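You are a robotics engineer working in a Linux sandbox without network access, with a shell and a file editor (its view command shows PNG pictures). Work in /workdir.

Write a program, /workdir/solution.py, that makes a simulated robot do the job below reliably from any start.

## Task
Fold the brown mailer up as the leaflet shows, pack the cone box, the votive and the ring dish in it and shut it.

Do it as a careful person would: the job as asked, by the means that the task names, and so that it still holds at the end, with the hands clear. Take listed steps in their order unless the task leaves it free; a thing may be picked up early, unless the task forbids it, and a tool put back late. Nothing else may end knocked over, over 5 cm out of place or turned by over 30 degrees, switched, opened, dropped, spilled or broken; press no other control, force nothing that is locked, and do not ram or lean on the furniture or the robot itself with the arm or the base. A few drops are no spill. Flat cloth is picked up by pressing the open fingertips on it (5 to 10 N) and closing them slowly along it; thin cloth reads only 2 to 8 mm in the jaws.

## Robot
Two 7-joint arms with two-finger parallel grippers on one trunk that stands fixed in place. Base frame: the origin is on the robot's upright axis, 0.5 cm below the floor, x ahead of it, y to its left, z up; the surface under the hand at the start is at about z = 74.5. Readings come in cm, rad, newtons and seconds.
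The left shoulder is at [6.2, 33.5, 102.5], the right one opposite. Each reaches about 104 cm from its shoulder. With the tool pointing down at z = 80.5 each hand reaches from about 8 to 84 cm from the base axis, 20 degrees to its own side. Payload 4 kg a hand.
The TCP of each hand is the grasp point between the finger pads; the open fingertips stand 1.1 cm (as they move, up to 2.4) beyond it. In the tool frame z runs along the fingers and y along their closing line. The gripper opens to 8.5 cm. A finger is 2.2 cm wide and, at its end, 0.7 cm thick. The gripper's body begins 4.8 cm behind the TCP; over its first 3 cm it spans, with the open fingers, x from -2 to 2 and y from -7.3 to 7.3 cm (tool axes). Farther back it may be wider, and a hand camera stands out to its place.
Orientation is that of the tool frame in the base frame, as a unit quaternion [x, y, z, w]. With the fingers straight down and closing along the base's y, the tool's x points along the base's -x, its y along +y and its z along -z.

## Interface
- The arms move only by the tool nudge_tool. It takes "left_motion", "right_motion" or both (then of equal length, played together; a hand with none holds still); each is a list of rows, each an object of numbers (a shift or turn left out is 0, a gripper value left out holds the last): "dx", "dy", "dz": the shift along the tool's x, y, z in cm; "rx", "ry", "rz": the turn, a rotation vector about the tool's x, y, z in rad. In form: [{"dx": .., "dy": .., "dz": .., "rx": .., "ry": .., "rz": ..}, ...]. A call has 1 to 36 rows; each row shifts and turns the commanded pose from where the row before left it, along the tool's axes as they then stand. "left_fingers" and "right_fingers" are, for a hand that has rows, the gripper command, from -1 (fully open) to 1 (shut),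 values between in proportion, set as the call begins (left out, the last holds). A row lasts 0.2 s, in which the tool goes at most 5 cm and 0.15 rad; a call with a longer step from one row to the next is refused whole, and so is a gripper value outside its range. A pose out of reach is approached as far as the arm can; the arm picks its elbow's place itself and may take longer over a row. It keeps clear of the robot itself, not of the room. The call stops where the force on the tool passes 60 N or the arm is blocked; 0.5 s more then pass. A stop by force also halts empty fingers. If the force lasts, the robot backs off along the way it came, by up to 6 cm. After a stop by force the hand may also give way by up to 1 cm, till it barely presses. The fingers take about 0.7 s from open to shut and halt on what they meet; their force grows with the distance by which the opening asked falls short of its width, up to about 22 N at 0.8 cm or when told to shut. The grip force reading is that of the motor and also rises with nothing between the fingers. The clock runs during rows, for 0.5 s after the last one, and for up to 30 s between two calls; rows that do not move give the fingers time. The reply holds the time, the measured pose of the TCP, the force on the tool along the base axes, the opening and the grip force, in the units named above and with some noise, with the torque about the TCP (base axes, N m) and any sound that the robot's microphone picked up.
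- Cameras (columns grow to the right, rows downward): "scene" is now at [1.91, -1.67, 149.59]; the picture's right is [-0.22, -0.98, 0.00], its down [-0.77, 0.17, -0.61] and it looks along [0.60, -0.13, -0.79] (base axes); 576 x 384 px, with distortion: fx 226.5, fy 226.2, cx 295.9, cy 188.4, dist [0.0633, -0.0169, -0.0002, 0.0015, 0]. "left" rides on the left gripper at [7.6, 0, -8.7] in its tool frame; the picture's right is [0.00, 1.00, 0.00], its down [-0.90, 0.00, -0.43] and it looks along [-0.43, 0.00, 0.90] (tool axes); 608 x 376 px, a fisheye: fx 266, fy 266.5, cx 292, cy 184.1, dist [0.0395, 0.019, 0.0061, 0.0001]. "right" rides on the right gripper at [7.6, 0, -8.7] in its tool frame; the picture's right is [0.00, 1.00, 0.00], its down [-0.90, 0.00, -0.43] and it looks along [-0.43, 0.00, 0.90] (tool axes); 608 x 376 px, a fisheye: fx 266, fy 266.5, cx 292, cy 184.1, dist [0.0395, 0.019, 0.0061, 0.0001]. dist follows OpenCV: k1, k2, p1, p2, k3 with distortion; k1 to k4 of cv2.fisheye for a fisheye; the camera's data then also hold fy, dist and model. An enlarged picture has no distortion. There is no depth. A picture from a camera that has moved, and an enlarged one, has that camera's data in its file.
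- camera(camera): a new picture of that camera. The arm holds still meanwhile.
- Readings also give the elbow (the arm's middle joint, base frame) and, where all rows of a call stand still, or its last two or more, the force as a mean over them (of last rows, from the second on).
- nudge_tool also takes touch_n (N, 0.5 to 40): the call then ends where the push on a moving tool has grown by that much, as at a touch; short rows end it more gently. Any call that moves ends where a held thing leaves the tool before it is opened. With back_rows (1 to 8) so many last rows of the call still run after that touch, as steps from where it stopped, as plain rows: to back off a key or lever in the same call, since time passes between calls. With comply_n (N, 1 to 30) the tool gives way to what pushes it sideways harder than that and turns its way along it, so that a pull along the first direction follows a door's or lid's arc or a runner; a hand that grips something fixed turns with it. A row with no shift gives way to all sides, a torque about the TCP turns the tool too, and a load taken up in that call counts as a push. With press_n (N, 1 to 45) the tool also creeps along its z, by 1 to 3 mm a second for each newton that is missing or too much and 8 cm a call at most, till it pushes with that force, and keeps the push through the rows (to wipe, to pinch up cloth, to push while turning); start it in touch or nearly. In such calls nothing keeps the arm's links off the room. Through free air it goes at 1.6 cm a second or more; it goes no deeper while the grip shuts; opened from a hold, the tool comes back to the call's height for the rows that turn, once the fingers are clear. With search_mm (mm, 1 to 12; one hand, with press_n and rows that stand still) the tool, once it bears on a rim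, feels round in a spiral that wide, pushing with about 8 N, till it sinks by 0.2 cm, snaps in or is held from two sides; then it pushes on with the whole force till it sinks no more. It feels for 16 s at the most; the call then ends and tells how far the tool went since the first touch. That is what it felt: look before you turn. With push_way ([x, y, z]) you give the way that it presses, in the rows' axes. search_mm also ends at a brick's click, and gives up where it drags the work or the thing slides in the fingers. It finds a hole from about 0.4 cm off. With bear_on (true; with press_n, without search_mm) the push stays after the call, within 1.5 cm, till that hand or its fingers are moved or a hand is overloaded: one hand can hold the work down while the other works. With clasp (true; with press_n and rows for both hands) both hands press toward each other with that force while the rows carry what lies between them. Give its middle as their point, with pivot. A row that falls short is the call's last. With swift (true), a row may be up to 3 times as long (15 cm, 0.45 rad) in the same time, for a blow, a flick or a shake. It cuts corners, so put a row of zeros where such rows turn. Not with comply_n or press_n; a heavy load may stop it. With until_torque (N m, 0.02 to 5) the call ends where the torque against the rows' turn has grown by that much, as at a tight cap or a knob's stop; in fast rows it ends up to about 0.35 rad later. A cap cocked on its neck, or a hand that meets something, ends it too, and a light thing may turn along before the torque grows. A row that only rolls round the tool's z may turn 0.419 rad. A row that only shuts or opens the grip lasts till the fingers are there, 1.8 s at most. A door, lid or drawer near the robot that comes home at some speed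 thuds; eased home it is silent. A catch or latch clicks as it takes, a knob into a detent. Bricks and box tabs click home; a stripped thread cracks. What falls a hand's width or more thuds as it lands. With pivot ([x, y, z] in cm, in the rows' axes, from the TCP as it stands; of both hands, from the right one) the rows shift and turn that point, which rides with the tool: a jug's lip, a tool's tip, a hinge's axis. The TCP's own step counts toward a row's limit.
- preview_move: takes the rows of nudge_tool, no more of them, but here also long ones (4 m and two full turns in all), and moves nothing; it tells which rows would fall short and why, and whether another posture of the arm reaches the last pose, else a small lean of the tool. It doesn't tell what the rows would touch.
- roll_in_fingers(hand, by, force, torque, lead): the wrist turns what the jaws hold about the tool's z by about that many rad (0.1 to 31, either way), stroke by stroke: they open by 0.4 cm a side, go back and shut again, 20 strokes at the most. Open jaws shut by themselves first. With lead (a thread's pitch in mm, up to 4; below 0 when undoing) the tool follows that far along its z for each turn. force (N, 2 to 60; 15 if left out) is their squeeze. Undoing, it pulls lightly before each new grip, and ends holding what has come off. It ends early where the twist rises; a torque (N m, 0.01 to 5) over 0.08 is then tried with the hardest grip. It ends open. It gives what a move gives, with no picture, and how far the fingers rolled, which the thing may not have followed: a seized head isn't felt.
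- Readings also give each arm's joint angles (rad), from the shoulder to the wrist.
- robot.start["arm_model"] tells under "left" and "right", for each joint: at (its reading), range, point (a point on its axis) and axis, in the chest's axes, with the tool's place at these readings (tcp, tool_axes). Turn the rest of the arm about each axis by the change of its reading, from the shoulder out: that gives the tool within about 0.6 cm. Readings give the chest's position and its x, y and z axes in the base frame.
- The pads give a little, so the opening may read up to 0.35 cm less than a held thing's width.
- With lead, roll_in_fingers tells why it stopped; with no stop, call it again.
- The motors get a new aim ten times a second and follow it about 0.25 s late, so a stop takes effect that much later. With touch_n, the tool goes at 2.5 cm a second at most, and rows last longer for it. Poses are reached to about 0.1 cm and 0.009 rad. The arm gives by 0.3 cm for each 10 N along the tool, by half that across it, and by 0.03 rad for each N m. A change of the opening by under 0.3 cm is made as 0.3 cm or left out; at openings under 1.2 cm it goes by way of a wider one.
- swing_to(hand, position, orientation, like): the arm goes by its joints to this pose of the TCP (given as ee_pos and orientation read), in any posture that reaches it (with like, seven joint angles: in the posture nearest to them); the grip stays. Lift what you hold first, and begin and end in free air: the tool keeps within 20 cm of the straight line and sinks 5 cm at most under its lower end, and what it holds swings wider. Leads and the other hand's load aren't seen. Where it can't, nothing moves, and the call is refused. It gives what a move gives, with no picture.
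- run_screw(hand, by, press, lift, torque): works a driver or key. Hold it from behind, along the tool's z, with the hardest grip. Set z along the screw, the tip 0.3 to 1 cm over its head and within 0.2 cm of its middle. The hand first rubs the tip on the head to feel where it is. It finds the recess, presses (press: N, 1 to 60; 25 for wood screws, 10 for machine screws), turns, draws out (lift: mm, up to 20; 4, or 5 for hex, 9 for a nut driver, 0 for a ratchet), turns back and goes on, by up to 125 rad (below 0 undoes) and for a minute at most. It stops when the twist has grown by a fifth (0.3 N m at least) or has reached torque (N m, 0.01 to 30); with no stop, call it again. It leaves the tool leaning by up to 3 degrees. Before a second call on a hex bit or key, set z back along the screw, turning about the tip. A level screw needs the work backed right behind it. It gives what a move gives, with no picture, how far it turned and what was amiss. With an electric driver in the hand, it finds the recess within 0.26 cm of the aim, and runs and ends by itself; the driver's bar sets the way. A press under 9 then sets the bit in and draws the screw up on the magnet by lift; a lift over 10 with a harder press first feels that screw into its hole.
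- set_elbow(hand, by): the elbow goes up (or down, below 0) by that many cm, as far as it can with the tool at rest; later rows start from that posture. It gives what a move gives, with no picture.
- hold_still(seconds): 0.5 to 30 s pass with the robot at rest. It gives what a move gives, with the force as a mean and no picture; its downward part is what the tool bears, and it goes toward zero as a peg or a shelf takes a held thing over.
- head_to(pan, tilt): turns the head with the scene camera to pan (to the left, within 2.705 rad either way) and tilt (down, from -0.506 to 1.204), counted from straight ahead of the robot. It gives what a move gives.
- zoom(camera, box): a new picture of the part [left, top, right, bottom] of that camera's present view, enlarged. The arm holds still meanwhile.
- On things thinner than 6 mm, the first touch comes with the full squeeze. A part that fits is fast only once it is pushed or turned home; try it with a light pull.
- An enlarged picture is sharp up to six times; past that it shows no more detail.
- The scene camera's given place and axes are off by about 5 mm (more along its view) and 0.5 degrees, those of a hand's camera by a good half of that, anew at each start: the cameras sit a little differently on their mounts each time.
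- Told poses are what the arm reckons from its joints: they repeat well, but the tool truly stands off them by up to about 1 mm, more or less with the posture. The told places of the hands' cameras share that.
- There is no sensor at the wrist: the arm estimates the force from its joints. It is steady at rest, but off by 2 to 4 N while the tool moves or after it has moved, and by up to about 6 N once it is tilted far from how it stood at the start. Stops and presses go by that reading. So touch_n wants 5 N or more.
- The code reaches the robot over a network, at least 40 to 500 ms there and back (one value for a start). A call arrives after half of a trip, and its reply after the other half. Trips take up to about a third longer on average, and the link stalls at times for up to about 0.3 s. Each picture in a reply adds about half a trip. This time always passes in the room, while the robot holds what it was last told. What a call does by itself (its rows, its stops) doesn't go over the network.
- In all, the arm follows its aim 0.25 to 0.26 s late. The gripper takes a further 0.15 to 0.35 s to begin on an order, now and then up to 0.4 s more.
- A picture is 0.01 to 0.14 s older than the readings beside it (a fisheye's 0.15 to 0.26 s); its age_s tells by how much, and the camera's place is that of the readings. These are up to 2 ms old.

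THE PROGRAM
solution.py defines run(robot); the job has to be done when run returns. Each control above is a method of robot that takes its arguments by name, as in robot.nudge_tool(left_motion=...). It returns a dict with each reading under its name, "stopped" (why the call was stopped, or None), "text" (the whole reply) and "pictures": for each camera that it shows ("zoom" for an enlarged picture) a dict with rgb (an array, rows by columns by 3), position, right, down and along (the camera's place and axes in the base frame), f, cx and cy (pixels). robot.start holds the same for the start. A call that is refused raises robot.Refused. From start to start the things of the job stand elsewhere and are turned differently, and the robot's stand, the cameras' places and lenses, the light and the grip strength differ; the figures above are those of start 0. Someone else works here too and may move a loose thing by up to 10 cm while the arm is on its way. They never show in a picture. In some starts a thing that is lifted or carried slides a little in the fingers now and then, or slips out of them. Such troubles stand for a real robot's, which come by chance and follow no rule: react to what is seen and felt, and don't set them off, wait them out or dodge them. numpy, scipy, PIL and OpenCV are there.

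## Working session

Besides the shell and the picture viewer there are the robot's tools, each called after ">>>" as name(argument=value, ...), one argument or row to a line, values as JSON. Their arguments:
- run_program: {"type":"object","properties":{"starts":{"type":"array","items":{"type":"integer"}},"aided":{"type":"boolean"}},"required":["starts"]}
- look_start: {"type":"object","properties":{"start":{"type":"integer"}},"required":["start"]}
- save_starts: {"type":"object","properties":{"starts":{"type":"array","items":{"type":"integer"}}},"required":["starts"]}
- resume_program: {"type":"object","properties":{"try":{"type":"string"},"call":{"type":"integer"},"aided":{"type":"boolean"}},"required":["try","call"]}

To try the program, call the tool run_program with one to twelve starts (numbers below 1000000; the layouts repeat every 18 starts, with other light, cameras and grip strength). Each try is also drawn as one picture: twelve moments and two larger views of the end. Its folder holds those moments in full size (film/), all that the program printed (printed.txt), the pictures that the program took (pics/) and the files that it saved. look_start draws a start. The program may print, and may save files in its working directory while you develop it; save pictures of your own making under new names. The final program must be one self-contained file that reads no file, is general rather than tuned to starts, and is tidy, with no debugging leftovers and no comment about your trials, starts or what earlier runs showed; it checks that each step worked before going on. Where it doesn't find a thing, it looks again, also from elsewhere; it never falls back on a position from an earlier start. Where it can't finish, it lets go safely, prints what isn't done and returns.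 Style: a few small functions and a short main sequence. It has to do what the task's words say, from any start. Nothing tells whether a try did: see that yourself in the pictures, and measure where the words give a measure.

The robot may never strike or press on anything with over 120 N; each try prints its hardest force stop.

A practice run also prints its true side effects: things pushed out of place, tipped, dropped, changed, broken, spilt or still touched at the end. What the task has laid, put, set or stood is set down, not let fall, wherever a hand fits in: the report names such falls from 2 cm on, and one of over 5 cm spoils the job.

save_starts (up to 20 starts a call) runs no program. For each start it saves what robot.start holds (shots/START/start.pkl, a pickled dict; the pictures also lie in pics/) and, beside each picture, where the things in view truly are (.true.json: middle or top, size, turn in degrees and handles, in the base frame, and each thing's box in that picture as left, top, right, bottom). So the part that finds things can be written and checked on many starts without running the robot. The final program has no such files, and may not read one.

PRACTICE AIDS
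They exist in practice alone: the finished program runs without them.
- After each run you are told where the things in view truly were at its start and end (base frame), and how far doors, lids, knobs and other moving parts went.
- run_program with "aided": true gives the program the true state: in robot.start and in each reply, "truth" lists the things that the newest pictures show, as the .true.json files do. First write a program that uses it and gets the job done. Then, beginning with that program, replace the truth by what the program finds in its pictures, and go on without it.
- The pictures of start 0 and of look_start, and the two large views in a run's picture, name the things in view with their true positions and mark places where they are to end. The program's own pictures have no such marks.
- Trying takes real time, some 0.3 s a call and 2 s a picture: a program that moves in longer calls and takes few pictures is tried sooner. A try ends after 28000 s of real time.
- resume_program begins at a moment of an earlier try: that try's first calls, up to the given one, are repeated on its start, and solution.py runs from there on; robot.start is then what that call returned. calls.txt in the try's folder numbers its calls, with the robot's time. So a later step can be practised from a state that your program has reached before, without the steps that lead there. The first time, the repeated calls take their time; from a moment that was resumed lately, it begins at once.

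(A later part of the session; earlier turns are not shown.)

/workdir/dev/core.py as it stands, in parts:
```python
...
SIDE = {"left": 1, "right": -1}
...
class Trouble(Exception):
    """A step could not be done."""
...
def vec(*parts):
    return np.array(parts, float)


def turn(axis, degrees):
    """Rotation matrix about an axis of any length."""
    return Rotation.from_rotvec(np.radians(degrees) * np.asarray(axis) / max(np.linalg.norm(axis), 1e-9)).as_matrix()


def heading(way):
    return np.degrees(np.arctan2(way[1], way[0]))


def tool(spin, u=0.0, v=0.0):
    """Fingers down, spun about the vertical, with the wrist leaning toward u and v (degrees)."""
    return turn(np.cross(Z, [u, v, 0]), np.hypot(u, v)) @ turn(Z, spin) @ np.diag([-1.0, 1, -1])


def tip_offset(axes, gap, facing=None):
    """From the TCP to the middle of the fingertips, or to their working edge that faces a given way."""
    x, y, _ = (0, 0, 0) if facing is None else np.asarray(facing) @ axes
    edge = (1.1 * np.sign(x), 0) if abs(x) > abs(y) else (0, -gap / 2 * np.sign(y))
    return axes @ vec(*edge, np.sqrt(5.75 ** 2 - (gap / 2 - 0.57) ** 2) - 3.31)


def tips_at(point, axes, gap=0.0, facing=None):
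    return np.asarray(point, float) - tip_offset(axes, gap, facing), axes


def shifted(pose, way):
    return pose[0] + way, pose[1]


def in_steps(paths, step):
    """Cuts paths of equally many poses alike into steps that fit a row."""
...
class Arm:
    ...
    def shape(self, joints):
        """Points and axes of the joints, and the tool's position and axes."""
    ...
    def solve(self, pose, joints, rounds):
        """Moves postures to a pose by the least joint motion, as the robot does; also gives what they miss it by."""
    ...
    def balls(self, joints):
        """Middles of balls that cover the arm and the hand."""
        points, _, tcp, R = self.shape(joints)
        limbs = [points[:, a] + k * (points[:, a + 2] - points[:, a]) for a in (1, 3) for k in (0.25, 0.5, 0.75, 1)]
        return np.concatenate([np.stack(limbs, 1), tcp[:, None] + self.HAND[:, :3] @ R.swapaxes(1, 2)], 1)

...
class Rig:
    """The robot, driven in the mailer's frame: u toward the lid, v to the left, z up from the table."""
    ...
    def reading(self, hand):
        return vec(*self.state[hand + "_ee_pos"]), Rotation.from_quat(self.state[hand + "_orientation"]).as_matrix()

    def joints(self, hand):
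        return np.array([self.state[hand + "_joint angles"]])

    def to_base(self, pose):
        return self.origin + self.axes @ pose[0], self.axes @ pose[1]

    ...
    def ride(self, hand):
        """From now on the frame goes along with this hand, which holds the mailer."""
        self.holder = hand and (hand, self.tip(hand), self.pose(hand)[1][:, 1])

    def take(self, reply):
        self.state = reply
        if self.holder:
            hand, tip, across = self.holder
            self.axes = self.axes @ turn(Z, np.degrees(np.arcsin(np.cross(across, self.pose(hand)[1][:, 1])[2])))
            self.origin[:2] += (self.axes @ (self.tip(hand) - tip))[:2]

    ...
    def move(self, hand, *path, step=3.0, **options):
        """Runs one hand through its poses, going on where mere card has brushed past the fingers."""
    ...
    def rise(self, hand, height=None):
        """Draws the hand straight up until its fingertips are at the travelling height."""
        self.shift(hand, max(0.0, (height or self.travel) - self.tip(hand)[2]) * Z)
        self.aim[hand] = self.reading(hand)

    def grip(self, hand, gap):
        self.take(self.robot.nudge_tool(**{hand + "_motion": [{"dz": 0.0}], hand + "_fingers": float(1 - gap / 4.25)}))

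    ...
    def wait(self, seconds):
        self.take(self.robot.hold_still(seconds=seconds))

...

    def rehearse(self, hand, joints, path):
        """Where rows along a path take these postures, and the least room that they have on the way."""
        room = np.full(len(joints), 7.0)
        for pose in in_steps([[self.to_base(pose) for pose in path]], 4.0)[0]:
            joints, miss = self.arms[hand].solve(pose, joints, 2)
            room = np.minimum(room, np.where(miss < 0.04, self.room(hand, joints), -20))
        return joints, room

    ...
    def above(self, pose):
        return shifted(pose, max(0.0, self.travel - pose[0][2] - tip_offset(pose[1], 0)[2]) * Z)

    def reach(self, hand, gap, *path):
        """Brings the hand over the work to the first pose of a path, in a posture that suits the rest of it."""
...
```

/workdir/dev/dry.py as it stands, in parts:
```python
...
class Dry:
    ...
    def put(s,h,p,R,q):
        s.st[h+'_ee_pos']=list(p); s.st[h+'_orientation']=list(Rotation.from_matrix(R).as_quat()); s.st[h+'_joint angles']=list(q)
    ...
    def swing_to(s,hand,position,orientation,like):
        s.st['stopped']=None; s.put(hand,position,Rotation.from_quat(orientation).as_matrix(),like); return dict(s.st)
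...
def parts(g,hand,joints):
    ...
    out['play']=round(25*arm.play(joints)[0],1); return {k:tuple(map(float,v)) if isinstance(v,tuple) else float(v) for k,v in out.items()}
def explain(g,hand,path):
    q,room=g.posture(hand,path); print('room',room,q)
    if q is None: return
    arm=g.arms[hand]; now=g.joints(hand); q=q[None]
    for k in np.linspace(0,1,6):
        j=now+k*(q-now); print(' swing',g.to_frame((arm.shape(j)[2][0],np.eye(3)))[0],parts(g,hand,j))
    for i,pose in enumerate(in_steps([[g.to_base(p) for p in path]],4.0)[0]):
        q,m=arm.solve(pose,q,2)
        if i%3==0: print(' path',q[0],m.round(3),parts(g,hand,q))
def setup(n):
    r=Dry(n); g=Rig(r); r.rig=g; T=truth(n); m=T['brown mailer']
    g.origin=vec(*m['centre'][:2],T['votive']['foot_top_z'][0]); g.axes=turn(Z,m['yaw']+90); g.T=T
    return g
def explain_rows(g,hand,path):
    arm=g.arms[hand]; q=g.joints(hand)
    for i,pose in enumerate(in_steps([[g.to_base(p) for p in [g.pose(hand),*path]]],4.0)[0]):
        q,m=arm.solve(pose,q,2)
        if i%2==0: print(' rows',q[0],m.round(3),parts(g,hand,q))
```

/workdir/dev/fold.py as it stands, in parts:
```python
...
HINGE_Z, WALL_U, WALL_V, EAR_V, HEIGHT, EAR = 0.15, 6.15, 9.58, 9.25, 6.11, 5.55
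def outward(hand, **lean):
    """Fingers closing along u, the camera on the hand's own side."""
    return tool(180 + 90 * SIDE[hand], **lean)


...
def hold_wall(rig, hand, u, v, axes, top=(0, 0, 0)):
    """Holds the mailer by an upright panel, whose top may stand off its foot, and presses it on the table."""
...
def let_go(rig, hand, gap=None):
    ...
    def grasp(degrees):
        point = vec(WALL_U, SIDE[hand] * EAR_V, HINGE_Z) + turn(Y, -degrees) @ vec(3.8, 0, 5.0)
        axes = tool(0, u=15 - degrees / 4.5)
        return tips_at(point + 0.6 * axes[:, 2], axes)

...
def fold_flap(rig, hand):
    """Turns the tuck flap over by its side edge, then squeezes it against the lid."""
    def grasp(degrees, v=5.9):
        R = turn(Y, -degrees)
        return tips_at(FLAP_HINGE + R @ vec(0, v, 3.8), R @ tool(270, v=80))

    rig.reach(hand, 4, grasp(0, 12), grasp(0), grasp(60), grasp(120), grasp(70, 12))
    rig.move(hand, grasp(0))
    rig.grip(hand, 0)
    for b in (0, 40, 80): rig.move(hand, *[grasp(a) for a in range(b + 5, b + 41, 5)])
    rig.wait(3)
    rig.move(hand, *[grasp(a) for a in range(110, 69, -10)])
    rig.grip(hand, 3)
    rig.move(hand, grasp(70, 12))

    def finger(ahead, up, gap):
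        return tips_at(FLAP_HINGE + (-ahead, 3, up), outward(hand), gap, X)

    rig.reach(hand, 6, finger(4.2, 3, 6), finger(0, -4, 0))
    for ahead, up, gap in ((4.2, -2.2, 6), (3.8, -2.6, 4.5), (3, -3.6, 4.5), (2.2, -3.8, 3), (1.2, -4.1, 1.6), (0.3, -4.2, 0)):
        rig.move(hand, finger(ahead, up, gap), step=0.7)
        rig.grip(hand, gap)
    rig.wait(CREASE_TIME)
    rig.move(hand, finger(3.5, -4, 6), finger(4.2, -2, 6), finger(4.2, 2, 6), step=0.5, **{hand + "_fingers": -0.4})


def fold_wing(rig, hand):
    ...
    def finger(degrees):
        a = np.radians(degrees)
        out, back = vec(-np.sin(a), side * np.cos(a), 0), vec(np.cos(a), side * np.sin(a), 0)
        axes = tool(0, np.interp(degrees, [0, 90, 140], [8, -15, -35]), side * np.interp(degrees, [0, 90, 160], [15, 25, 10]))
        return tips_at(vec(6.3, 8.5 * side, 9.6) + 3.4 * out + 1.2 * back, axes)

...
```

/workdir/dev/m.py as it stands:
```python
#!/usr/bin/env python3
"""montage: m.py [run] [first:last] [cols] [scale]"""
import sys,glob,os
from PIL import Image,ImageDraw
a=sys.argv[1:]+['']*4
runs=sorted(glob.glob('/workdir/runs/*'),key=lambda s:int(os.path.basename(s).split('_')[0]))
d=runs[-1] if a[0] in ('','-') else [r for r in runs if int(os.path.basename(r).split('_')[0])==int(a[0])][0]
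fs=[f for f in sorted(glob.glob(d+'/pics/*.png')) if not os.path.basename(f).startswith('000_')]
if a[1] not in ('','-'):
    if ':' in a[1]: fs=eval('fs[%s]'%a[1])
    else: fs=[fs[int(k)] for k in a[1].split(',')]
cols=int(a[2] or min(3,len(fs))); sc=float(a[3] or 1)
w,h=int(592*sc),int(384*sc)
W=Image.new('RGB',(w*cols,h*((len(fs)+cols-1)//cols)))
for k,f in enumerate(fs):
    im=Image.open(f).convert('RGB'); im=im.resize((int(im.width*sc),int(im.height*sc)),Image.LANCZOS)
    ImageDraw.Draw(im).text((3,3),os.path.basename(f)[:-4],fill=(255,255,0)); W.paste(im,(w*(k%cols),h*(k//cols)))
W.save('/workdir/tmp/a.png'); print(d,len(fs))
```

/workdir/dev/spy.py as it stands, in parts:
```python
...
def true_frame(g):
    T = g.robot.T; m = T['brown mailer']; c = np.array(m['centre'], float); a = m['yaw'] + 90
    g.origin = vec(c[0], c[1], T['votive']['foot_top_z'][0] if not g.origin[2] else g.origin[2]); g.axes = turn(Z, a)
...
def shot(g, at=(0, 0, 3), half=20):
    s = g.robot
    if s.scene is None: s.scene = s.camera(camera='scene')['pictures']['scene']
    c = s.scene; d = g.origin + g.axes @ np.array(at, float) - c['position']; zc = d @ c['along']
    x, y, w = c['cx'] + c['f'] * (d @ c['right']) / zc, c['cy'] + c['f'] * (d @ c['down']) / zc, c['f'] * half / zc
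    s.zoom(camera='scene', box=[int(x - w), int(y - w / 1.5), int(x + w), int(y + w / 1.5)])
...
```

```bash
cd /workdir; python3 - <<'EOF'
s=open('dev/fold.py').read()
s=s.replace('''    rig.reach(hand, 4, grasp(0, 12), grasp(0), grasp(60), grasp(120), grasp(70, 12))
    rig.move(hand, grasp(0))''','''    rig.reach(hand, 4, tips_at((6, 14, 27), outward(hand, v=30)), grasp(0, 12), grasp(0), grasp(60), grasp(120), grasp(70, 12))
    rig.move(hand, grasp(0, 12), grasp(0))''')
open('dev/fold.py','w').write(s)
EOF
cat > tmp/d1.py <<'EOF'
exec(open('/workdir/dev/dry.py').read())
log=print
g=setup(0); g.origin[:2]=48.2,-16.3; g.travel=27; g.wall=(Y,-48)
g.reach('left',3,tips_at((-2,16,24),tool(0,u=-10)))
hold_wall(g,'right',-WALL_U,-4,outward('right',v=-22))
t=time.time()
fold_flap(g,'left'); fold_wing(g,'left'); print(g.robot.worst,time.time()-t)
EOF
python3 tmp/d1.py && dev/b t2 221
```

```text
   room 7.0 None
   room 3.6 [-0.    0.19  0.    1.75 -0.4   1.26 -1.35]
   room 4.8 [ 0.18  0.51 -0.31  1.38 -0.36  1.04 -1.93]
   room -20.0 [ 0.77  1.07 -0.    0.11  0.    1.96 -2.41]Traceback (most recent call last):
  File "/workdir/tmp/d1.py", line 7, in <module>
    fold_flap(g,'left'); fold_wing(g,'left'); print(g.robot.worst,time.time()-t)
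    ~~~~~~~~~^^^^^^^^^^
  File "src", line 463, in fold_flap
  File "src", line 253, in reach
Trouble: the left arm has no room for its next move
```

```bash
cd /workdir; sed -i 's/return tips_at(FLAP_HINGE + (-ahead, 3, up), outward(hand), gap, X)/return tips_at(FLAP_HINGE + (-ahead, 3, up), outward(hand, v=25), gap, X)/' dev/fold.py; python3 tmp/d1.py && dev/b t2 221
```

```text
   room 7.0 None
   room 3.6 [-0.    0.19  0.    1.75 -0.4   1.26 -1.35]
   room 4.8 [ 0.18  0.51 -0.31  1.38 -0.36  1.04 -1.93]
   room 7.0 None
   room 4.1 [ 0.07  0.91 -1.09  0.85 -2.64 -1.59 -0.89]
-0.4799975040286766 0.6504571437835693
```

```bash
cd /workdir; sed -i 's/axes = tool(0, np.interp(degrees, \[0, 90, 140\]/axes = tool(180, np.interp(degrees, [0, 90, 140]/' dev/fold.py; python3 tmp/d1.py && dev/b t2 221
```

```text
   room 7.0 None
   room 3.6 [-0.    0.19  0.    1.75 -0.4   1.26 -1.35]
   room 4.8 [ 0.18  0.51 -0.31  1.38 -0.36  1.04 -1.93]
   room 7.0 None
   room 4.1 [ 0.04  0.97 -1.29  0.85 -2.46 -1.64  2.17]
-0.4799975040286766 0.5793459415435791
```

>>> resume_program(
  try="053_start0",
  call=221,
  aided=true,
)

```text
start 0: the program ran to its end; ended at 664 s after 46 calls; force stops 0; side effects: mailer is still touched; mailer front is still touched; picture: runs/057_start0/film.png
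truly, at the start (base frame, cm): brown mailer middle [46.7, -16.1, 74.7], turned -86.0 degrees; cone box middle [60.7, -36.4, 75.5], turned -120.0 degrees; brown mailer inside top [47.1, -16.1, 74.8], turned -86.0 degrees; votive middle [53.0, 10.9, 75.6], turned -176.0 degrees; ring dish middle [70.8, -34.3, 75.4], turned 152.0 degrees; drain pin middle [47.6, 18.8, 77.3], turned -89.0 degrees; drain pin middle [42.8, 18.7, 77.3], turned -89.0 degrees; brown mailer left inner wall middle [45.2, 3.2, 74.7], turned to 0.0 degrees (shut 90.0, open 0.0); drain pin middle [52.4, 18.9, 77.3], turned -89.0 degrees; brown mailer left wall top middle [45.5, -0.1, 74.7], turned to 0.0 degrees (shut 90.0, open 0.0); pin block middle [47.6, 18.8, 75.6], turned -89.0 degrees; brown mailer left outer wall middle [45.7, -3.5, 74.7], turned to 0.0 degrees (shut 90.0, open 0.0); brown mailer left back ear middle [54.8, -3.5, 74.7], turned to 0.0 degrees (shut 90.0, open 0.0); brown mailer left front ear middle [36.7, -4.8, 74.7], turned to -0.0 degrees (shut 90.0, open 0.0); brown mailer right inner wall middle [48.1, -35.4, 74.7], turned to 0.0 degrees (shut 90.0, open 0.0); planter core middle [45.4, 26.2, 76.7], turned 91.0 degrees
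truly, at the end (base frame, cm): brown mailer middle [48.3, -16.2, 74.7], turned -87.0 degrees; cone box middle [60.7, -36.4, 75.5], turned -120.0 degrees; brown mailer inside top [48.7, -16.2, 74.8], turned -87.0 degrees; votive middle [53.0, 10.9, 75.6], turned -176.0 degrees; ring dish middle [70.8, -34.3, 75.4], turned 152.0 degrees; brown mailer front wall middle [42.1, -16.6, 77.7], turned to 89.5 degrees (shut 90.0, open 0.0); brown mailer right front ear middle [45.4, -25.7, 77.6], turned to 89.5 degrees (shut 90.0, open 0.0); brown mailer right inner wall middle [48.8, -25.1, 77.7], turned to 85.8 degrees (shut 90.0, open 0.0); brown mailer right outer wall middle [48.8, -25.8, 77.7], turned to 89.6 degrees (shut 90.0, open 0.0); brown mailer right wall top middle [48.8, -25.5, 80.7], turned to 93.5 degrees (shut 90.0, open 0.0); brown mailer tuck flap middle [52.2, -16.0, 92.2], turned to 103.6 degrees (shut 90.0, open 0.0); brown mailer back wall middle [54.5, -15.9, 77.7], turned to 89.3 degrees (shut 90.0, open 0.0); brown mailer left front ear middle [44.4, -7.2, 77.6], turned to 89.6 degrees (shut 90.0, open 0.0); brown mailer left inner wall middle [47.8, -7.4, 77.9], turned to 100.7 degrees (shut 90.0, open 0.0); brown mailer left outer wall middle [47.8, -6.7, 77.7], turned to 89.7 degrees (shut 90.0, open 0.0); brown mailer left wall top middle [47.8, -7.0, 80.8], turned to 78.5 degrees (shut 90.0, open 0.0)
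truly, parts that move: brown mailer left inner wall turns from 90 (shut) to 0 (open) degrees: 0 at the start, 0 to 100.7 on the way, 100.7 at the end; brown mailer left wall top turns from 90 (shut) to 0 (open) degrees: 0 at the start, 0 to 78.5 on the way, 78.5 at the end; brown mailer left outer wall turns from 90 (shut) to 0 (open) degrees: 0 at the start, 0 to 89.7 on the way, 89.7 at the end; brown mailer left back ear turns from 90 (shut) to 0 (open) degrees: 0 at the start, 0 to 0 on the way, 0 at the end; brown mailer left front ear turns from 90 (shut) to 0 (open) degrees: -0 at the start, -0 to 89.6 on the way, 89.6 at the end; brown mailer right inner wall turns from 90 (shut) to 0 (open) degrees: 0 at the start, 0 to 85.8 on the way, 85.8 at the end; brown mailer right lid wing turns from 90 (shut) to 0 (open) degrees: 0.1 at the start, 0.1 to 0.1 on the way, 0.1 at the end; brown mailer left lid wing turns from 90 (shut) to 0 (open) degrees: 0.1 at the start, 0.1 to 0.1 on the way, 0.1 at the end
```

```bash
cd /workdir; dev/l | tail -n +14; dev/m.py
```

```text
233 hold_wall P r[-6.1,-3.9,0.7]w0.32 F[-4,-1,29]
234 fold_flap  l[-2.1,16.0,27.0]w3.05 F[0,2,-1]
235 fold_flap G l[-2.0,16.0,27.1]w4.05 F[0,2,-1]
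   room 4.8 [ 0.47  0.49  0.15  1.38 -0.62  1.14 -1.74]
236 fold_flap S l[6.0,14.1,27.1]w4.05 F[0,0,-2]
237 fold_flap  l[6.1,14.1,27.1]w4.05 F[-1,0,-2]
238 fold_flap  l[6.5,6.1,22.0]w4.05 F[-1,-0,-2]
239 fold_flap G l[6.5,5.9,22.0]w0.32 F[-1,0,-2] l=0 tf=0
240 fold_flap  l[4.0,5.9,21.1]w0.32 F[-1,-0,2] bw=89 l=1 tf=39
241 fold_flap  l[2.7,5.9,18.9]w0.32 F[-2,0,3] tf=80
242 fold_flap  l[3.2,5.9,16.4]w0.27 F[-2,-0,3] tf=120 M=0.2,0.0,0.2y0t0
243 fold_flap W l[3.2,5.9,16.4]w0.27 F[-2,-0,2] r[-6.1,-3.9,0.6]w0.32 F[-3,-1,29]
244 fold_flap  l[3.0,5.9,19.5]w0.32 F[-1,-1,1] l=0 tf=71
245 fold_flap G l[2.9,6.1,19.4]w3.00 F[-1,-0,-3] tf=68
246 fold_flap  l[2.9,12.1,19.4]w3.00 F[0,-2,-2]
247 fold_flap  l[2.9,12.1,27.0]w3.00 F[-1,1,-2]
248 fold_flap G l[2.8,12.5,27.0]w5.99 F[-1,0,-2]
   room 7.0 None
249 fold_flap  l[5.3,3.0,21.3]w5.99 F[-0,-0,-2]
250 fold_flap  l[5.3,3.0,16.1]w6.05 F[-1,1,3] l=4 tf=124
251 fold_flap G l[5.3,3.0,16.1]w6.05 F[-1,1,3]
252 fold_flap  l[4.9,3.1,16.0]w6.05 F[1,-0,2] bw=90 l=5 tf=125
253 fold_flap G l[5.0,3.0,15.7]w4.56 F[-1,1,3] l=3 tf=132
254 fold_flap  l[5.7,3.0,14.7]w4.56 F[-1,-1,3] l=1 tf=145
255 fold_flap G l[5.7,3.0,14.7]w4.56 F[-2,-1,3]
256 fold_flap  l[5.7,3.1,14.7]w4.56 F[-1,-1,1] l=0
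257 fold_flap G l[5.8,3.0,14.5]w3.00 F[-2,0,1] bw=89 l=-2 tf=151
258 fold_flap  l[6.1,3.0,14.3]w3.00 F[-3,-0,3] l=-3 tf=153
259 fold_flap G l[6.1,3.0,14.1]w1.73 F[-2,1,-0] l=-1 tf=164
260 fold_flap  l[6.2,3.0,14.1]w1.73 F[-3,2,1] l=-2
261 fold_flap G l[6.1,3.0,14.0]w0.92 F[-3,0,1] l=1 tf=172
262 fold_flap W l[6.1,3.0,14.0]w0.92 F[-3,-1,2] r[-6.1,-3.9,0.6]w0.32 F[-2,-0,29]
263 fold_flap G l[5.3,2.9,20.2]w5.99 F[-1,-1,-2] l=-1 tf=104
266 fold_wing  l[5.3,3.0,27.0]w5.99 F[-1,0,-2]
267 fold_wing G l[5.3,2.8,26.5]w0.00 F[-0,1,-2]
   room -1.2 [ 0.47  0.73  0.15  0.86 -0.39  1.58 -0.42]
Traceback (most recent call last):
  File "solution.py", line 534, in run
    try: trial(g)
         ~~~~~^^^
  File "solution.py", line 542, in trial
    fold_wing(g,'left')
    ~~~~~~~~~^^^^^^^^^^
  File "solution.py", line 480, in fold_wing
    rig.reach(hand, 0, shifted(finger(-30), 5 * side * Y), *[finger(a) for a in range(-30, 171, 40)], finger(50))
    ~~~~~~~~~^^^^^^^^^^^^^^^^^^^^^^^^^^^^^^^^^^^^^^^^^^^^^^^^^^^^^^^^^^^^^^^^^^^^^^^^^^^^^^^^^^^^^^^^^^^^^^^^^^^^
  File "solution.py", line 253, in reach
    raise Trouble(f"the {hand} arm has no room for its next move")
<run_path>.Trouble: the left arm has no room for its next move

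/workdir/runs/057_start0 2
```

```bash
cd /workdir; python3 - <<'EOF'
s=open('dev/fold.py').read()
s=s.replace('''step=0.5, **{hand + "_fingers": -0.4})
''','''step=0.5, **{hand + "_fingers": -0.4})
    rig.travel = 21.5
''')
open('dev/fold.py','w').write(s)
EOF
python3 tmp/d1.py
cat > dev/t3.py <<'EOF'
def trial(g):
    g.wait(0.5); true_frame(g); g.travel=21.5; g.wall=(Y,-50); g.ride('right')
    fold_wing(g,'left')
    shot(g,(0,0,10))
    let_go(g,'right',3)
    g.move('right',tips_at((-6,-16,22),outward('right',v=-15)))
    hold_wall(g,'left',-WALL_U,4,outward('left',v=22))
    fold_wing(g,'right')
    shot(g,(0,0,10))
EOF
cat >> tmp/d1.py <<'EOF'
let_go(g,'right',3)
g.move('right',tips_at((-6,-16,22),outward('right',v=-15)))
hold_wall(g,'left',-WALL_U,4,outward('left',v=22)); g.wall=(Y,-50)
fold_wing(g,'right')
EOF
python3 tmp/d1.py; dev/b t3 263
```

```text
   room 7.0 None
   room 3.6 [-0.    0.19  0.    1.75 -0.4   1.26 -1.35]
   room 4.8 [ 0.18  0.51 -0.31  1.38 -0.36  1.04 -1.93]
   room 7.0 None
   room 4.1 [-0.01  1.02 -1.26  0.99 -2.46 -1.5   2.15]
-0.4799975040286766 0.6183459758758545
   room 7.0 None
   room 3.6 [-0.    0.19  0.    1.75 -0.4   1.26 -1.35]
   room 4.8 [ 0.18  0.51 -0.31  1.38 -0.36  1.04 -1.93]
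   room 7.0 None
   room 4.1 [-0.01  1.02 -1.26  0.99 -2.46 -1.5   2.15]
-0.4799975040286766 0.6121382713317871
   room 6.6 None
   room -1.4 [ 0.36  0.9   1.19  1.11 -0.93  1.85  0.67]Traceback (most recent call last):
  File "/workdir/tmp/d1.py", line 11, in <module>
    fold_wing(g,'right')
    ~~~~~~~~~^^^^^^^^^^^
  File "src", line 481, in fold_wing
  File "src", line 253, in reach
Trouble: the right arm has no room for its next move
```

```bash
cd /workdir; python3 - <<'EOF'
s=open('dev/dry.py').read()
s=s.replace("    if q is None: return\n","    if q is None: return explain_rows(g,hand,path)\n")
s+='''
_reach=Rig.reach
VERB=[0]
def reach(self,hand,gap,*path):
    try: _reach(self,hand,gap,*path)
    except Trouble:
        if VERB[0]: explain(self,hand,[self.above(path[0]),*path,self.above(path[-1])])
        raise
Rig.reach=reach
'''
open('dev/dry.py','w').write(s)
EOF
sed -i 's/^log=print/log=print; VERB[0]=1/' tmp/d1.py; python3 tmp/d1.py 2>&1 | tail -22 | cut -c1-170
```

```text
 swing [ -6.   -16.62  24.33] {'wall': (3.7, 7.0), 'mast': (22.0, 0.0), 'bar': (17.1, 0.0), 'other': (18.4, 16.0, 13.0), 'play': 18.6}
 swing [ -2.89 -17.73  23.97] {'wall': (0.7, 7.0), 'mast': (22.2, 0.0), 'bar': (16.7, 0.0), 'other': (19.5, 16.0, 13.0), 'play': 17.9}
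 swing [  0.4  -18.72  23.65] {'wall': (-1.1, 7.0), 'mast': (22.3, 0.0), 'bar': (16.1, 0.0), 'other': (20.9, 16.0, 13.0), 'play': 14.6}
 swing [  3.69 -19.18  23.52] {'wall': (-1.2, 7.0), 'mast': (22.1, 0.0), 'bar': (15.3, 0.0), 'other': (22.2, 16.0, 13.0), 'play': 11.3}
 swing [  6.77 -18.57  23.62] {'wall': (0.8, 7.0), 'mast': (21.7, 0.0), 'bar': (14.4, 0.0), 'other': (23.0, 16.0, 13.0), 'play': 8.0}
 swing [  9.37 -16.47  23.81] {'wall': (5.2, 7.0), 'mast': (21.1, 0.0), 'bar': (13.4, 0.0), 'other': (19.7, 3.0, 7.0), 'play': 4.7}
 path [ 0.36  0.9   1.19  1.11 -0.93  1.85  0.67] [0.] {'wall': (5.2, 7.0), 'mast': (21.1, 0.0), 'bar': (13.4, 0.0), 'other': (19.7, 3.0, 7.0), 'play': 4.7}
 path [ 0.39  1.04  1.13  1.3  -1.01  1.64  0.79] [0.01] {'wall': (5.2, 7.0), 'mast': (20.9, 0.0), 'bar': (12.2, 0.0), 'other': (14.8, 3.0, 7.0), 'play': 10.1}
 path [ 0.5   0.98  1.15  1.48 -1.03  1.55  0.83] [0.01] {'wall': (8.1, 7.0), 'mast': (19.9, 0.0), 'bar': (12.7, 0.0), 'other': (14.4, 3.0, 7.0), 'play': 12.2}
 path [ 0.54  0.81  1.14  1.91 -1.23  1.32  1.2 ] [0.01] {'wall': (5.1, 7.0), 'mast': (19.6, 0.0), 'bar': (14.1, 0.0), 'other': (11.9, 15.0, 13.0), 'play': 15.5}
 path [ 0.71  0.71  1.16  2.25 -1.58  1.07  1.55] [0.02] {'wall': (9.2, 7.0), 'mast': (17.6, 1.0), 'bar': (14.9, 0.0), 'other': (7.6, 15.0, 13.0), 'play': 6.9}
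 path [ 0.99  0.73  1.21  2.37 -1.94  0.86  1.69] [0.01] {'wall': (16.9, 7.0), 'mast': (12.1, 2.0), 'bar': (14.7, 0.0), 'other': (4.1, 15.0, 13.0), 'play': 3.9}
 path [ 0.67  0.71  1.09  2.04 -1.29  1.03  1.22] [0.04] {'wall': (10.0, 7.0), 'mast': (18.0, 1.0), 'bar': (14.9, 0.0), 'other': (9.5, 15.0, 13.0), 'play': 12.3}
 path [ 0.52  0.74  1.09  1.73 -1.02  1.36  0.97] [0.01] {'wall': (5.6, 7.0), 'mast': (19.8, 0.0), 'bar': (14.6, 0.0), 'other': (14.7, 16.0, 13.0), 'play': 17.0}
Traceback (most recent call last):
  File "/workdir/tmp/d1.py", line 11, in <module>
    fold_wing(g,'right')
    ~~~~~~~~~^^^^^^^^^^^
  File "src", line 481, in fold_wing
  File "<string>", line 68, in reach
  File "src", line 253, in reach
Trouble: the right arm has no room for its next move
```

```bash
cd /workdir; sed -i 's/g.wall=(Y,-50)/g.wall=(Y,-51)/; s/(-6,-16,22),outward(.right.,v=-15)/(-4,-14,22),outward("right",v=-5)/' dev/t3.py tmp/d1.py; python3 tmp/d1.py 2>&1 | tail -3; dev/b t3 263
```

```text
-0.4799975040286766 0.6376850605010986
   room 6.6 None
   room 3.7 [ 0.36  0.9   1.19  1.11 -0.93  1.85  0.67]
```

>>> resume_program(
  try="057_start0",
  call=263,
  aided=true,
)

```text
start 0: the program ran to its end; ended at 665 s after 3 calls; force stops 0; side effects: mailer is still touched; mailer front is still touched; picture: runs/058_start0/film.png
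truly, at the start (base frame, cm): brown mailer middle [46.7, -16.1, 74.7], turned -86.0 degrees; cone box middle [60.7, -36.4, 75.5], turned -120.0 degrees; brown mailer inside top [47.1, -16.1, 74.8], turned -86.0 degrees; votive middle [53.0, 10.9, 75.6], turned -176.0 degrees; ring dish middle [70.8, -34.3, 75.4], turned 152.0 degrees; drain pin middle [47.6, 18.8, 77.3], turned -89.0 degrees; drain pin middle [42.8, 18.7, 77.3], turned -89.0 degrees; brown mailer left inner wall middle [45.2, 3.2, 74.7], turned to 0.0 degrees (shut 90.0, open 0.0); drain pin middle [52.4, 18.9, 77.3], turned -89.0 degrees; brown mailer left wall top middle [45.5, -0.1, 74.7], turned to 0.0 degrees (shut 90.0, open 0.0); pin block middle [47.6, 18.8, 75.6], turned -89.0 degrees; brown mailer left outer wall middle [45.7, -3.5, 74.7], turned to 0.0 degrees (shut 90.0, open 0.0); brown mailer left back ear middle [54.8, -3.5, 74.7], turned to 0.0 degrees (shut 90.0, open 0.0); brown mailer left front ear middle [36.7, -4.8, 74.7], turned to -0.0 degrees (shut 90.0, open 0.0); brown mailer right inner wall middle [48.1, -35.4, 74.7], turned to 0.0 degrees (shut 90.0, open 0.0); planter core middle [45.4, 26.2, 76.7], turned 91.0 degrees
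truly, at the end (base frame, cm): brown mailer middle [48.3, -16.2, 74.7], turned -87.0 degrees; cone box middle [60.7, -36.4, 75.5], turned -120.0 degrees; brown mailer inside top [48.7, -16.2, 74.8], turned -87.0 degrees; votive middle [53.0, 10.9, 75.6], turned -176.0 degrees; ring dish middle [70.8, -34.3, 75.4], turned 152.0 degrees; brown mailer front wall middle [42.1, -16.6, 77.7], turned to 89.5 degrees (shut 90.0, open 0.0); brown mailer right front ear middle [45.4, -25.7, 77.6], turned to 89.5 degrees (shut 90.0, open 0.0); brown mailer tuck flap middle [52.2, -16.0, 92.2], turned to 103.6 degrees (shut 90.0, open 0.0); brown mailer right inner wall middle [48.8, -25.1, 77.7], turned to 85.8 degrees (shut 90.0, open 0.0); brown mailer right outer wall middle [48.8, -25.8, 77.7], turned to 89.6 degrees (shut 90.0, open 0.0); brown mailer right wall top middle [48.8, -25.5, 80.7], turned to 93.5 degrees (shut 90.0, open 0.0); brown mailer lid middle [54.7, -15.9, 86.8], turned to -1.0 degrees (shut 90.0, open 0.0); brown mailer left lid wing middle [54.1, -5.2, 86.9], turned to 0.1 degrees (shut 90.0, open 0.0); brown mailer back wall middle [54.5, -15.9, 77.7], turned to 89.3 degrees (shut 90.0, open 0.0); brown mailer left front ear middle [44.4, -7.2, 77.6], turned to 89.6 degrees (shut 90.0, open 0.0); brown mailer left inner wall middle [47.8, -7.4, 77.9], turned to 100.7 degrees (shut 90.0, open 0.0)
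truly, parts that move: brown mailer left inner wall turns from 90 (shut) to 0 (open) degrees: 0 at the start, 0 to 100.7 on the way, 100.7 at the end; brown mailer left wall top turns from 90 (shut) to 0 (open) degrees: 0 at the start, 0 to 78.5 on the way, 78.5 at the end; brown mailer left outer wall turns from 90 (shut) to 0 (open) degrees: 0 at the start, 0 to 89.7 on the way, 89.7 at the end; brown mailer left back ear turns from 90 (shut) to 0 (open) degrees: 0 at the start, 0 to 0 on the way, 0 at the end; brown mailer left front ear turns from 90 (shut) to 0 (open) degrees: -0 at the start, -0 to 89.6 on the way, 89.6 at the end; brown mailer right inner wall turns from 90 (shut) to 0 (open) degrees: 0 at the start, 0 to 85.8 on the way, 85.8 at the end; brown mailer right lid wing turns from 90 (shut) to 0 (open) degrees: 0.1 at the start, 0.1 to 0.1 on the way, 0.1 at the end; brown mailer left lid wing turns from 90 (shut) to 0 (open) degrees: 0.1 at the start, 0.1 to 0.1 on the way, 0.1 at the end
```

```bash
cd /workdir; dev/l; dev/m.py
```

```text
/workdir/runs/058_start0
264 trial W l[5.1,2.9,20.2]w5.99 F[-1,-0,-1] r[-6.2,-4.0,0.6]w0.32 F[-3,0,28] bw=89 fw=90 lfe=90 liw=101 l=-1 rfe=90 riw=86 row=90 rwt=94 tf=104 M=0.0,0.0,0.2y0t0
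265 fold_wing  l[5.1,3.0,21.5]w5.99 F[-0,1,-2]
266 fold_wing G l[5.1,2.7,21.0]w0.00 F[-0,1,-2]
   room -0.8 [ 0.46  0.75  0.12  0.99 -0.38  1.43 -0.37]
Traceback (most recent call last):
  File "solution.py", line 535, in run
    try: trial(g)
         ~~~~~^^^
  File "solution.py", line 539, in trial
    fold_wing(g,'left')
    ~~~~~~~~~^^^^^^^^^^
  File "solution.py", line 481, in fold_wing
    rig.reach(hand, 0, shifted(finger(-30), 5 * side * Y), *[finger(a) for a in range(-30, 171, 40)], finger(50))
    ~~~~~~~~~^^^^^^^^^^^^^^^^^^^^^^^^^^^^^^^^^^^^^^^^^^^^^^^^^^^^^^^^^^^^^^^^^^^^^^^^^^^^^^^^^^^^^^^^^^^^^^^^^^^^
  File "solution.py", line 253, in reach
    raise Trouble(f"the {hand} arm has no room for its next move")
<run_path>.Trouble: the left arm has no room for its next move
Traceback (most recent call last):
  File "/workdir/dev/m.py", line 14, in <module>
    W=Image.new('RGB',(w*cols,h*((len(fs)+cols-1)//cols)))
                                 ~~~~~~~~~~~~~~~~^^~~~~
ZeroDivisionError: integer division or modulo by zero
```

```bash
cd /workdir; cat >> dev/dry.py <<'EOF'
def from_run(g,run,call=None):
    L=open(f'/workdir/runs/{run}/joints.txt').read().strip().split('\n')
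    w=(L[-1] if call is None else [l for l in L if l.startswith(f'{call} ')][0]).split()
    for h in SIDE:
        q=np.array([[float(x) for x in w[w.index(h[0])+1].split(',')]]); _,_,p,R=g.arms[h].shape(q); g.robot.put(h,p[0],R[0],q[0])
    g.state=dict(g.robot.st); g.aim={h:g.reading(h) for h in SIDE}
EOF
cat > tmp/d2.py <<'EOF'
exec(open('/workdir/dev/dry.py').read())
log=print; VERB[0]=1
g=setup(0); g.origin[:2]=48.3,-16.2; g.axes=turn(Z,3); g.travel=21.5; g.wall=(Y,-51)
from_run(g,'058_start0')
fold_wing(g,'left')
EOF
python3 tmp/d2.py 2>&1 | cut -c1-170 | head -20
```

```text
   room -0.9 [ 0.47  0.75  0.12  0.99 -0.38  1.43 -0.37]
room -0.9413337824597594 [ 0.47  0.75  0.12  0.99 -0.38  1.43 -0.37]
 swing [ 5.11  3.93 22.85] {'wall': (36.6, 16.0), 'mast': (15.5, 2.0), 'bar': (15.0, 0.0), 'other': (11.6, 16.0, 13.0), 'play': 23.1}
 swing [ 5.85  6.06 22.77] {'wall': (38.8, 16.0), 'mast': (16.8, 1.0), 'bar': (14.9, 0.0), 'other': (13.2, 16.0, 13.0), 'play': 21.5}
 swing [ 6.66  8.39 22.83] {'wall': (40.8, 14.0), 'mast': (17.8, 1.0), 'bar': (14.8, 0.0), 'other': (15.2, 16.0, 13.0), 'play': 19.9}
 swing [ 7.53 10.9  23.03] {'wall': (42.1, 14.0), 'mast': (18.8, 1.0), 'bar': (14.8, 0.0), 'other': (17.4, 5.0, 3.0), 'play': 18.4}
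 swing [ 8.44 13.6  23.36] {'wall': (44.0, 14.0), 'mast': (19.6, 0.0), 'bar': (14.7, 0.0), 'other': (19.5, 5.0, 3.0), 'play': 16.8}
 swing [ 9.37 16.47 23.81] {'wall': (46.4, 14.0), 'mast': (20.1, 0.0), 'bar': (14.7, 0.0), 'other': (21.7, 5.0, 3.0), 'play': 15.3}
 path [ 0.47  0.75  0.12  0.99 -0.38  1.43 -0.37] [0.] {'wall': (46.4, 14.0), 'mast': (20.1, 0.0), 'bar': (14.7, 0.0), 'other': (21.7, 5.0, 3.0), 'play': 15.3}
 path [ 0.46  0.85  0.1   1.19 -0.41  1.15 -0.27] [0.01] {'wall': (46.4, 14.0), 'mast': (20.1, 0.0), 'bar': (13.9, 0.0), 'other': (19.8, 14.0, 13.0), 'play': 22.3}
 path [ 0.54  0.81  0.1   1.27 -0.42  1.04 -0.31] [0.01] {'wall': (42.7, 14.0), 'mast': (19.5, 0.0), 'bar': (14.2, 0.0), 'other': (15.5, 14.0, 13.0), 'play': 25.0}
 path [ 0.59  0.63  0.02  1.73 -0.52  0.46 -0.2 ] [0.01] {'wall': (42.1, 14.0), 'mast': (18.9, 1.0), 'bar': (15.5, 0.0), 'other': (12.1, 14.0, 13.0), 'play': 20.0}
 path [ 1.01  0.61  0.31  1.88 -0.51  0.13 -0.37] [0.03] {'wall': (38.7, 14.0), 'mast': (11.3, 3.0), 'bar': (15.5, 0.0), 'other': (7.8, 14.0, 13.0), 'play': 16.2}
 path [ 1.45  0.82  0.8   1.75 -0.5   0.27 -0.58] [0.02] {'wall': (34.5, 14.0), 'mast': (-0.9, 3.0), 'bar': (14.1, 0.0), 'other': (4.2, 14.0, 13.0), 'play': 19.6}
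 path [ 0.95  0.65  0.38  1.71 -0.57  0.46 -0.27] [0.03] {'wall': (39.4, 14.0), 'mast': (12.9, 2.0), 'bar': (15.3, 0.0), 'other': (9.7, 14.0, 13.0), 'play': 20.6}
 path [ 0.71  0.61  0.27  1.57 -0.6   0.79 -0.17] [0.01] {'wall': (42.7, 14.0), 'mast': (17.4, 2.0), 'bar': (15.5, 0.0), 'other': (14.9, 16.0, 13.0), 'play': 24.0}
Traceback (most recent call last):
  File "/workdir/tmp/d2.py", line 5, in <module>
    fold_wing(g,'left')
    ~~~~~~~~~^^^^^^^^^^
```

```bash
cd /workdir; python3 - <<'EOF'
s=open('dev/core.py').read()
a=s.index('    def rehearse(self'); 
new='''    def route(self, hand, path):
        """The postures by which to swing to a path so that the arm has most room there and along it, and that room."""
        arm, now, here = self.arms[hand], self.joints(hand), self.reading(hand)[0]
        poses = in_steps([[self.to_base(pose) for pose in path]], 4.0)[0]
        aim = -SIDE[hand] * np.radians(heading(poses[0][0] - arm.model["point"][1]))
        seeds = vec(aim, 0.6, 0, 1.5, 0, 0.8, 0) + np.random.default_rng(0).uniform(-1, 1, (150, 7)) * (1.2, 0.6, 1.5, 0.5, 2, 1, 3)
        joints = (arm.solve(poses[0], np.vstack([now, seeds]), 25)[0] + np.pi) % (2 * np.pi) - np.pi
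        change, route, rooms = joints - now, [], []
        cost = 0.7 * np.abs(joints[:, 2]) + 0.3 * np.abs(change[:, :6]).max(1) + (joints[:, 5] < 0)
        for k in np.arange(1, 13) / 12:
            position = here + k * (poses[0][0] - here)
            between, miss = arm.solve((position, arm.shape(now + k * change)[3]), now + k * change, 3)
            upright = arm.balls(between)[..., 2].min(1) > position[2] - 1
            rooms.append(np.where((miss < 0.02) & upright, self.room(hand, between) + max(0, 3 - self.room(hand, now)[0]), -20))
            route.append(between)
        for pose in poses:
            joints, miss = arm.solve(pose, joints, 2)
            rooms.append(np.where(miss < 0.05, self.room(hand, joints), -20))
        room = np.minimum(7, np.min(rooms, 0))
        best = np.argmax(room - cost)
        stride = 12 // min(4, 1 + int(np.abs(change[best, :6]).max() / 0.5))
        return np.array(route)[stride - 1::stride, best], room[best]

    def above(self, pose):
        return shifted(pose, max(0.0, self.travel - pose[0][2] - tip_offset(pose[1], 0)[2]) * Z)

    def reach(self, hand, gap, *path):
        """Brings the hand over the work to the first pose of a path, in a posture that suits the rest of it."""
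        self.rise(hand)
        self.grip(hand, gap)
        route, room = self.route(hand, [self.above(path[0]), *path, self.above(path[-1])])
        log('   room %.1f' % room, len(route), route[-1])
        if room < 0:
            raise Trouble(f"the {hand} arm has no room for its next move")
        for joints, position, axes in zip(route, *self.arms[hand].shape(route)[2:]):
            self.take(self.robot.swing_to(hand=hand, position=position.tolist(), like=joints.tolist(),
                                          orientation=Rotation.from_matrix(axes).as_quat().tolist()))
            self.aim[hand] = self.reading(hand)
            if self.state["stopped"]:
                raise Trouble(f"the {hand} arm was stopped: {self.state['stopped']}")
        self.move(hand, path[0])
'''
open('dev/core.py','w').write(s[:a]+new)
s=open('dev/dry.py').read()
a=s.index('def explain(g'); b=s.index('def setup')
s=s[:a]+'''def explain(g,hand,path):
    route,room=g.route(hand,path); print('room',room)
    arm=g.arms[hand]; q=route[-1:]
    for j in route: print(' swing',j,parts(g,hand,j[None]))
    for i,pose in enumerate(in_steps([[g.to_base(p) for p in path]],4.0)[0]):
        q,m=arm.solve(pose,q,2)
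        if i%3==0: print(' path',q[0],m.round(3),parts(g,hand,q))
'''+s[b:]
open('dev/dry.py','w').write(s)
EOF
python3 tmp/d2.py 2>&1 | cut -c1-170 | head -20; python3 tmp/d1.py | tail; dev/b t3 263
```

```text
   room 4.2 3 [ 0.06  0.92 -0.96  0.97  0.43  1.44 -0.83]
   room 4.4 3 [-0.    0.19  0.    1.75 -0.4   1.26 -1.35]
   room 7.0 2 [ 0.38  0.48  0.02  1.39 -0.54  1.09 -1.8 ]
   room -20.0 3 [ 0.6   0.64  0.    1.07 -0.37  1.17 -2.14]
room -20.0
 swing [ 0.04  0.79 -0.22  1.57 -1.25  1.28 -0.16] {'wall': (40.4, 16.0), 'mast': (23.1, 0.0), 'bar': (14.4, 0.0), 'other': (17.7, 16.0, 13.0), 'play': 18.9}
 swing [ 0.3   0.77 -0.09  1.12 -0.81  1.38 -1.2 ] {'wall': (36.9, 16.0), 'mast': (21.3, 0.0), 'bar': (14.6, 0.0), 'other': (16.2, 16.0, 8.0), 'play': 16.5}
 swing [ 0.6   0.64  0.    1.07 -0.37  1.17 -2.14] {'wall': (33.5, 16.0), 'mast': (18.7, 1.0), 'bar': (15.4, 0.0), 'other': (13.9, 16.0, 8.0), 'play': 21.8}
 path [ 0.6   0.64  0.    1.07 -0.37  1.17 -2.14] [0.] {'wall': (33.5, 16.0), 'mast': (18.7, 1.0), 'bar': (15.4, 0.0), 'other': (13.9, 16.0, 8.0), 'play': 21.8}
 path [ 0.58  0.72 -0.03  1.25 -0.4   0.94 -2.04] [0.] {'wall': (33.6, 16.0), 'mast': (19.1, 1.0), 'bar': (14.9, 0.0), 'other': (10.4, 16.0, 13.0), 'play': 25.4}
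 path [ 0.58  0.7  -0.02  1.17 -0.39  1.02 -2.07] [0.] {'wall': (33.8, 16.0), 'mast': (19.1, 1.0), 'bar': (15.0, 0.0), 'other': (12.3, 16.0, 13.0), 'play': 24.7}Traceback (most recent call last):
  File "/workdir/tmp/d1.py", line 7, in <module>
    fold_flap(g,'left'); fold_wing(g,'left'); print(g.robot.worst,time.time()-t)
    ~~~~~~~~~^^^^^^^^^^
  File "src", line 458, in fold_flap
  File "<string>", line 66, in reach
  File "src", line 249, in reach
Trouble: the left arm has no room for its next move
```

```bash
cd /workdir; python3 - <<'EOF'
s=open('dev/fold.py').read()
s=s.replace('''    rig.move(hand, grasp(70, 12))
''','''    rig.move(hand, grasp(70, 12), tips_at((4, 12, 27), outward(hand, v=25)))
''')
open('dev/fold.py','w').write(s)
EOF
python3 tmp/d1.py | tail; dev/b t3 263
```

```text
   room 7.0 1 [0.79 0.41 0.   1.38 0.14 1.24 2.24]
   room 4.4 3 [-0.    0.19  0.    1.75 -0.4   1.26 -1.35]
   room 7.0 2 [ 0.38  0.48  0.02  1.39 -0.54  1.09 -1.8 ]
   room 7.0 1 [ 0.6   0.64  0.    1.07 -0.37  1.17 -2.14]
   room 4.1 2 [ 0.06  0.89 -0.91  1.    0.38  1.41 -0.83]
-0.4799975040286766 0.7223801612854004
   room 7.0 2 [ 0.75  0.48 -0.02  1.51 -0.32  0.89 -2.23]
   room 4.0 3 [ 0.34  0.87  1.1   1.11 -0.88  1.82  0.64]
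```

>>> resume_program(
  try="057_start0",
  call=263,
  aided=true,
)

```text
start 0: the program ran to its end; ended at 727 s after 35 calls; force stops 0; side effects: mailer flap is still touched; picture: runs/059_start0/film.png
truly, at the start (base frame, cm): brown mailer middle [46.7, -16.1, 74.7], turned -86.0 degrees; cone box middle [60.7, -36.4, 75.5], turned -120.0 degrees; brown mailer inside top [47.1, -16.1, 74.8], turned -86.0 degrees; votive middle [53.0, 10.9, 75.6], turned -176.0 degrees; ring dish middle [70.8, -34.3, 75.4], turned 152.0 degrees; drain pin middle [47.6, 18.8, 77.3], turned -89.0 degrees; drain pin middle [42.8, 18.7, 77.3], turned -89.0 degrees; brown mailer left inner wall middle [45.2, 3.2, 74.7], turned to 0.0 degrees (shut 90.0, open 0.0); drain pin middle [52.4, 18.9, 77.3], turned -89.0 degrees; brown mailer left wall top middle [45.5, -0.1, 74.7], turned to 0.0 degrees (shut 90.0, open 0.0); pin block middle [47.6, 18.8, 75.6], turned -89.0 degrees; brown mailer left outer wall middle [45.7, -3.5, 74.7], turned to 0.0 degrees (shut 90.0, open 0.0); brown mailer left back ear middle [54.8, -3.5, 74.7], turned to 0.0 degrees (shut 90.0, open 0.0); brown mailer left front ear middle [36.7, -4.8, 74.7], turned to -0.0 degrees (shut 90.0, open 0.0); brown mailer right inner wall middle [48.1, -35.4, 74.7], turned to 0.0 degrees (shut 90.0, open 0.0); planter core middle [45.4, 26.2, 76.7], turned 91.0 degrees
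truly, at the end (base frame, cm): brown mailer middle [45.2, -31.7, 79.4], turned -85.0 degrees; cone box middle [60.7, -36.4, 75.5], turned -120.0 degrees; brown mailer inside top [45.6, -31.6, 79.5], turned -85.0 degrees; votive middle [53.0, 10.9, 75.6], turned -176.0 degrees; ring dish middle [70.8, -34.3, 75.4], turned 152.0 degrees; brown mailer right lid wing middle [50.3, -34.7, 95.1], turned to -0.9 degrees (shut 90.0, open 0.0); brown mailer left wall top middle [44.3, -20.7, 80.1], turned to 85.8 degrees (shut 90.0, open 0.0); brown mailer tuck flap middle [45.3, -23.2, 94.4], turned to 85.8 degrees (shut 90.0, open 0.0); brown mailer left outer wall middle [44.4, -21.9, 77.3], turned to 89.6 degrees (shut 90.0, open 0.0); brown mailer left lid wing middle [46.9, -17.5, 84.7], turned to 59.3 degrees (shut 90.0, open 0.0); brown mailer left front ear middle [41.0, -22.6, 77.3], turned to 89.5 degrees (shut 90.0, open 0.0); brown mailer left inner wall middle [44.5, -22.5, 77.7], turned to 93.5 degrees (shut 90.0, open 0.0); brown mailer left back ear middle [47.8, -22.0, 77.3], turned to 89.5 degrees (shut 90.0, open 0.0); brown mailer right wall top middle [45.6, -36.8, 89.2], turned to 93.0 degrees (shut 90.0, open 0.0); brown mailer lid middle [49.5, -25.5, 89.7], turned to 13.4 degrees (shut 90.0, open 0.0); brown mailer right outer wall middle [45.8, -38.6, 86.8], turned to 89.6 degrees (shut 90.0, open 0.0)
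truly, parts that move: brown mailer left inner wall turns from 90 (shut) to 0 (open) degrees: 0 at the start, 0 to 100.7 on the way, 93.5 at the end; brown mailer left wall top turns from 90 (shut) to 0 (open) degrees: 0 at the start, 0 to 87.5 on the way, 85.8 at the end; brown mailer left outer wall turns from 90 (shut) to 0 (open) degrees: 0 at the start, 0 to 90.4 on the way, 89.6 at the end; brown mailer left back ear turns from 90 (shut) to 0 (open) degrees: 0 at the start, 0 to 89.5 on the way, 89.5 at the end; brown mailer left front ear turns from 90 (shut) to 0 (open) degrees: -0 at the start, -0 to 90.1 on the way, 89.5 at the end; brown mailer right inner wall turns from 90 (shut) to 0 (open) degrees: 0 at the start, 0 to 86.4 on the way, 86.4 at the end; brown mailer front wall turns from 90 (shut) to 0 (open) degrees: 89.5 at the start, 88.5 to 91.3 on the way, 90 at the end; brown mailer tuck flap turns from 90 (shut) to 0 (open) degrees: 103.6 at the start, 83.3 to 115.5 on the way, 85.8 at the end
```

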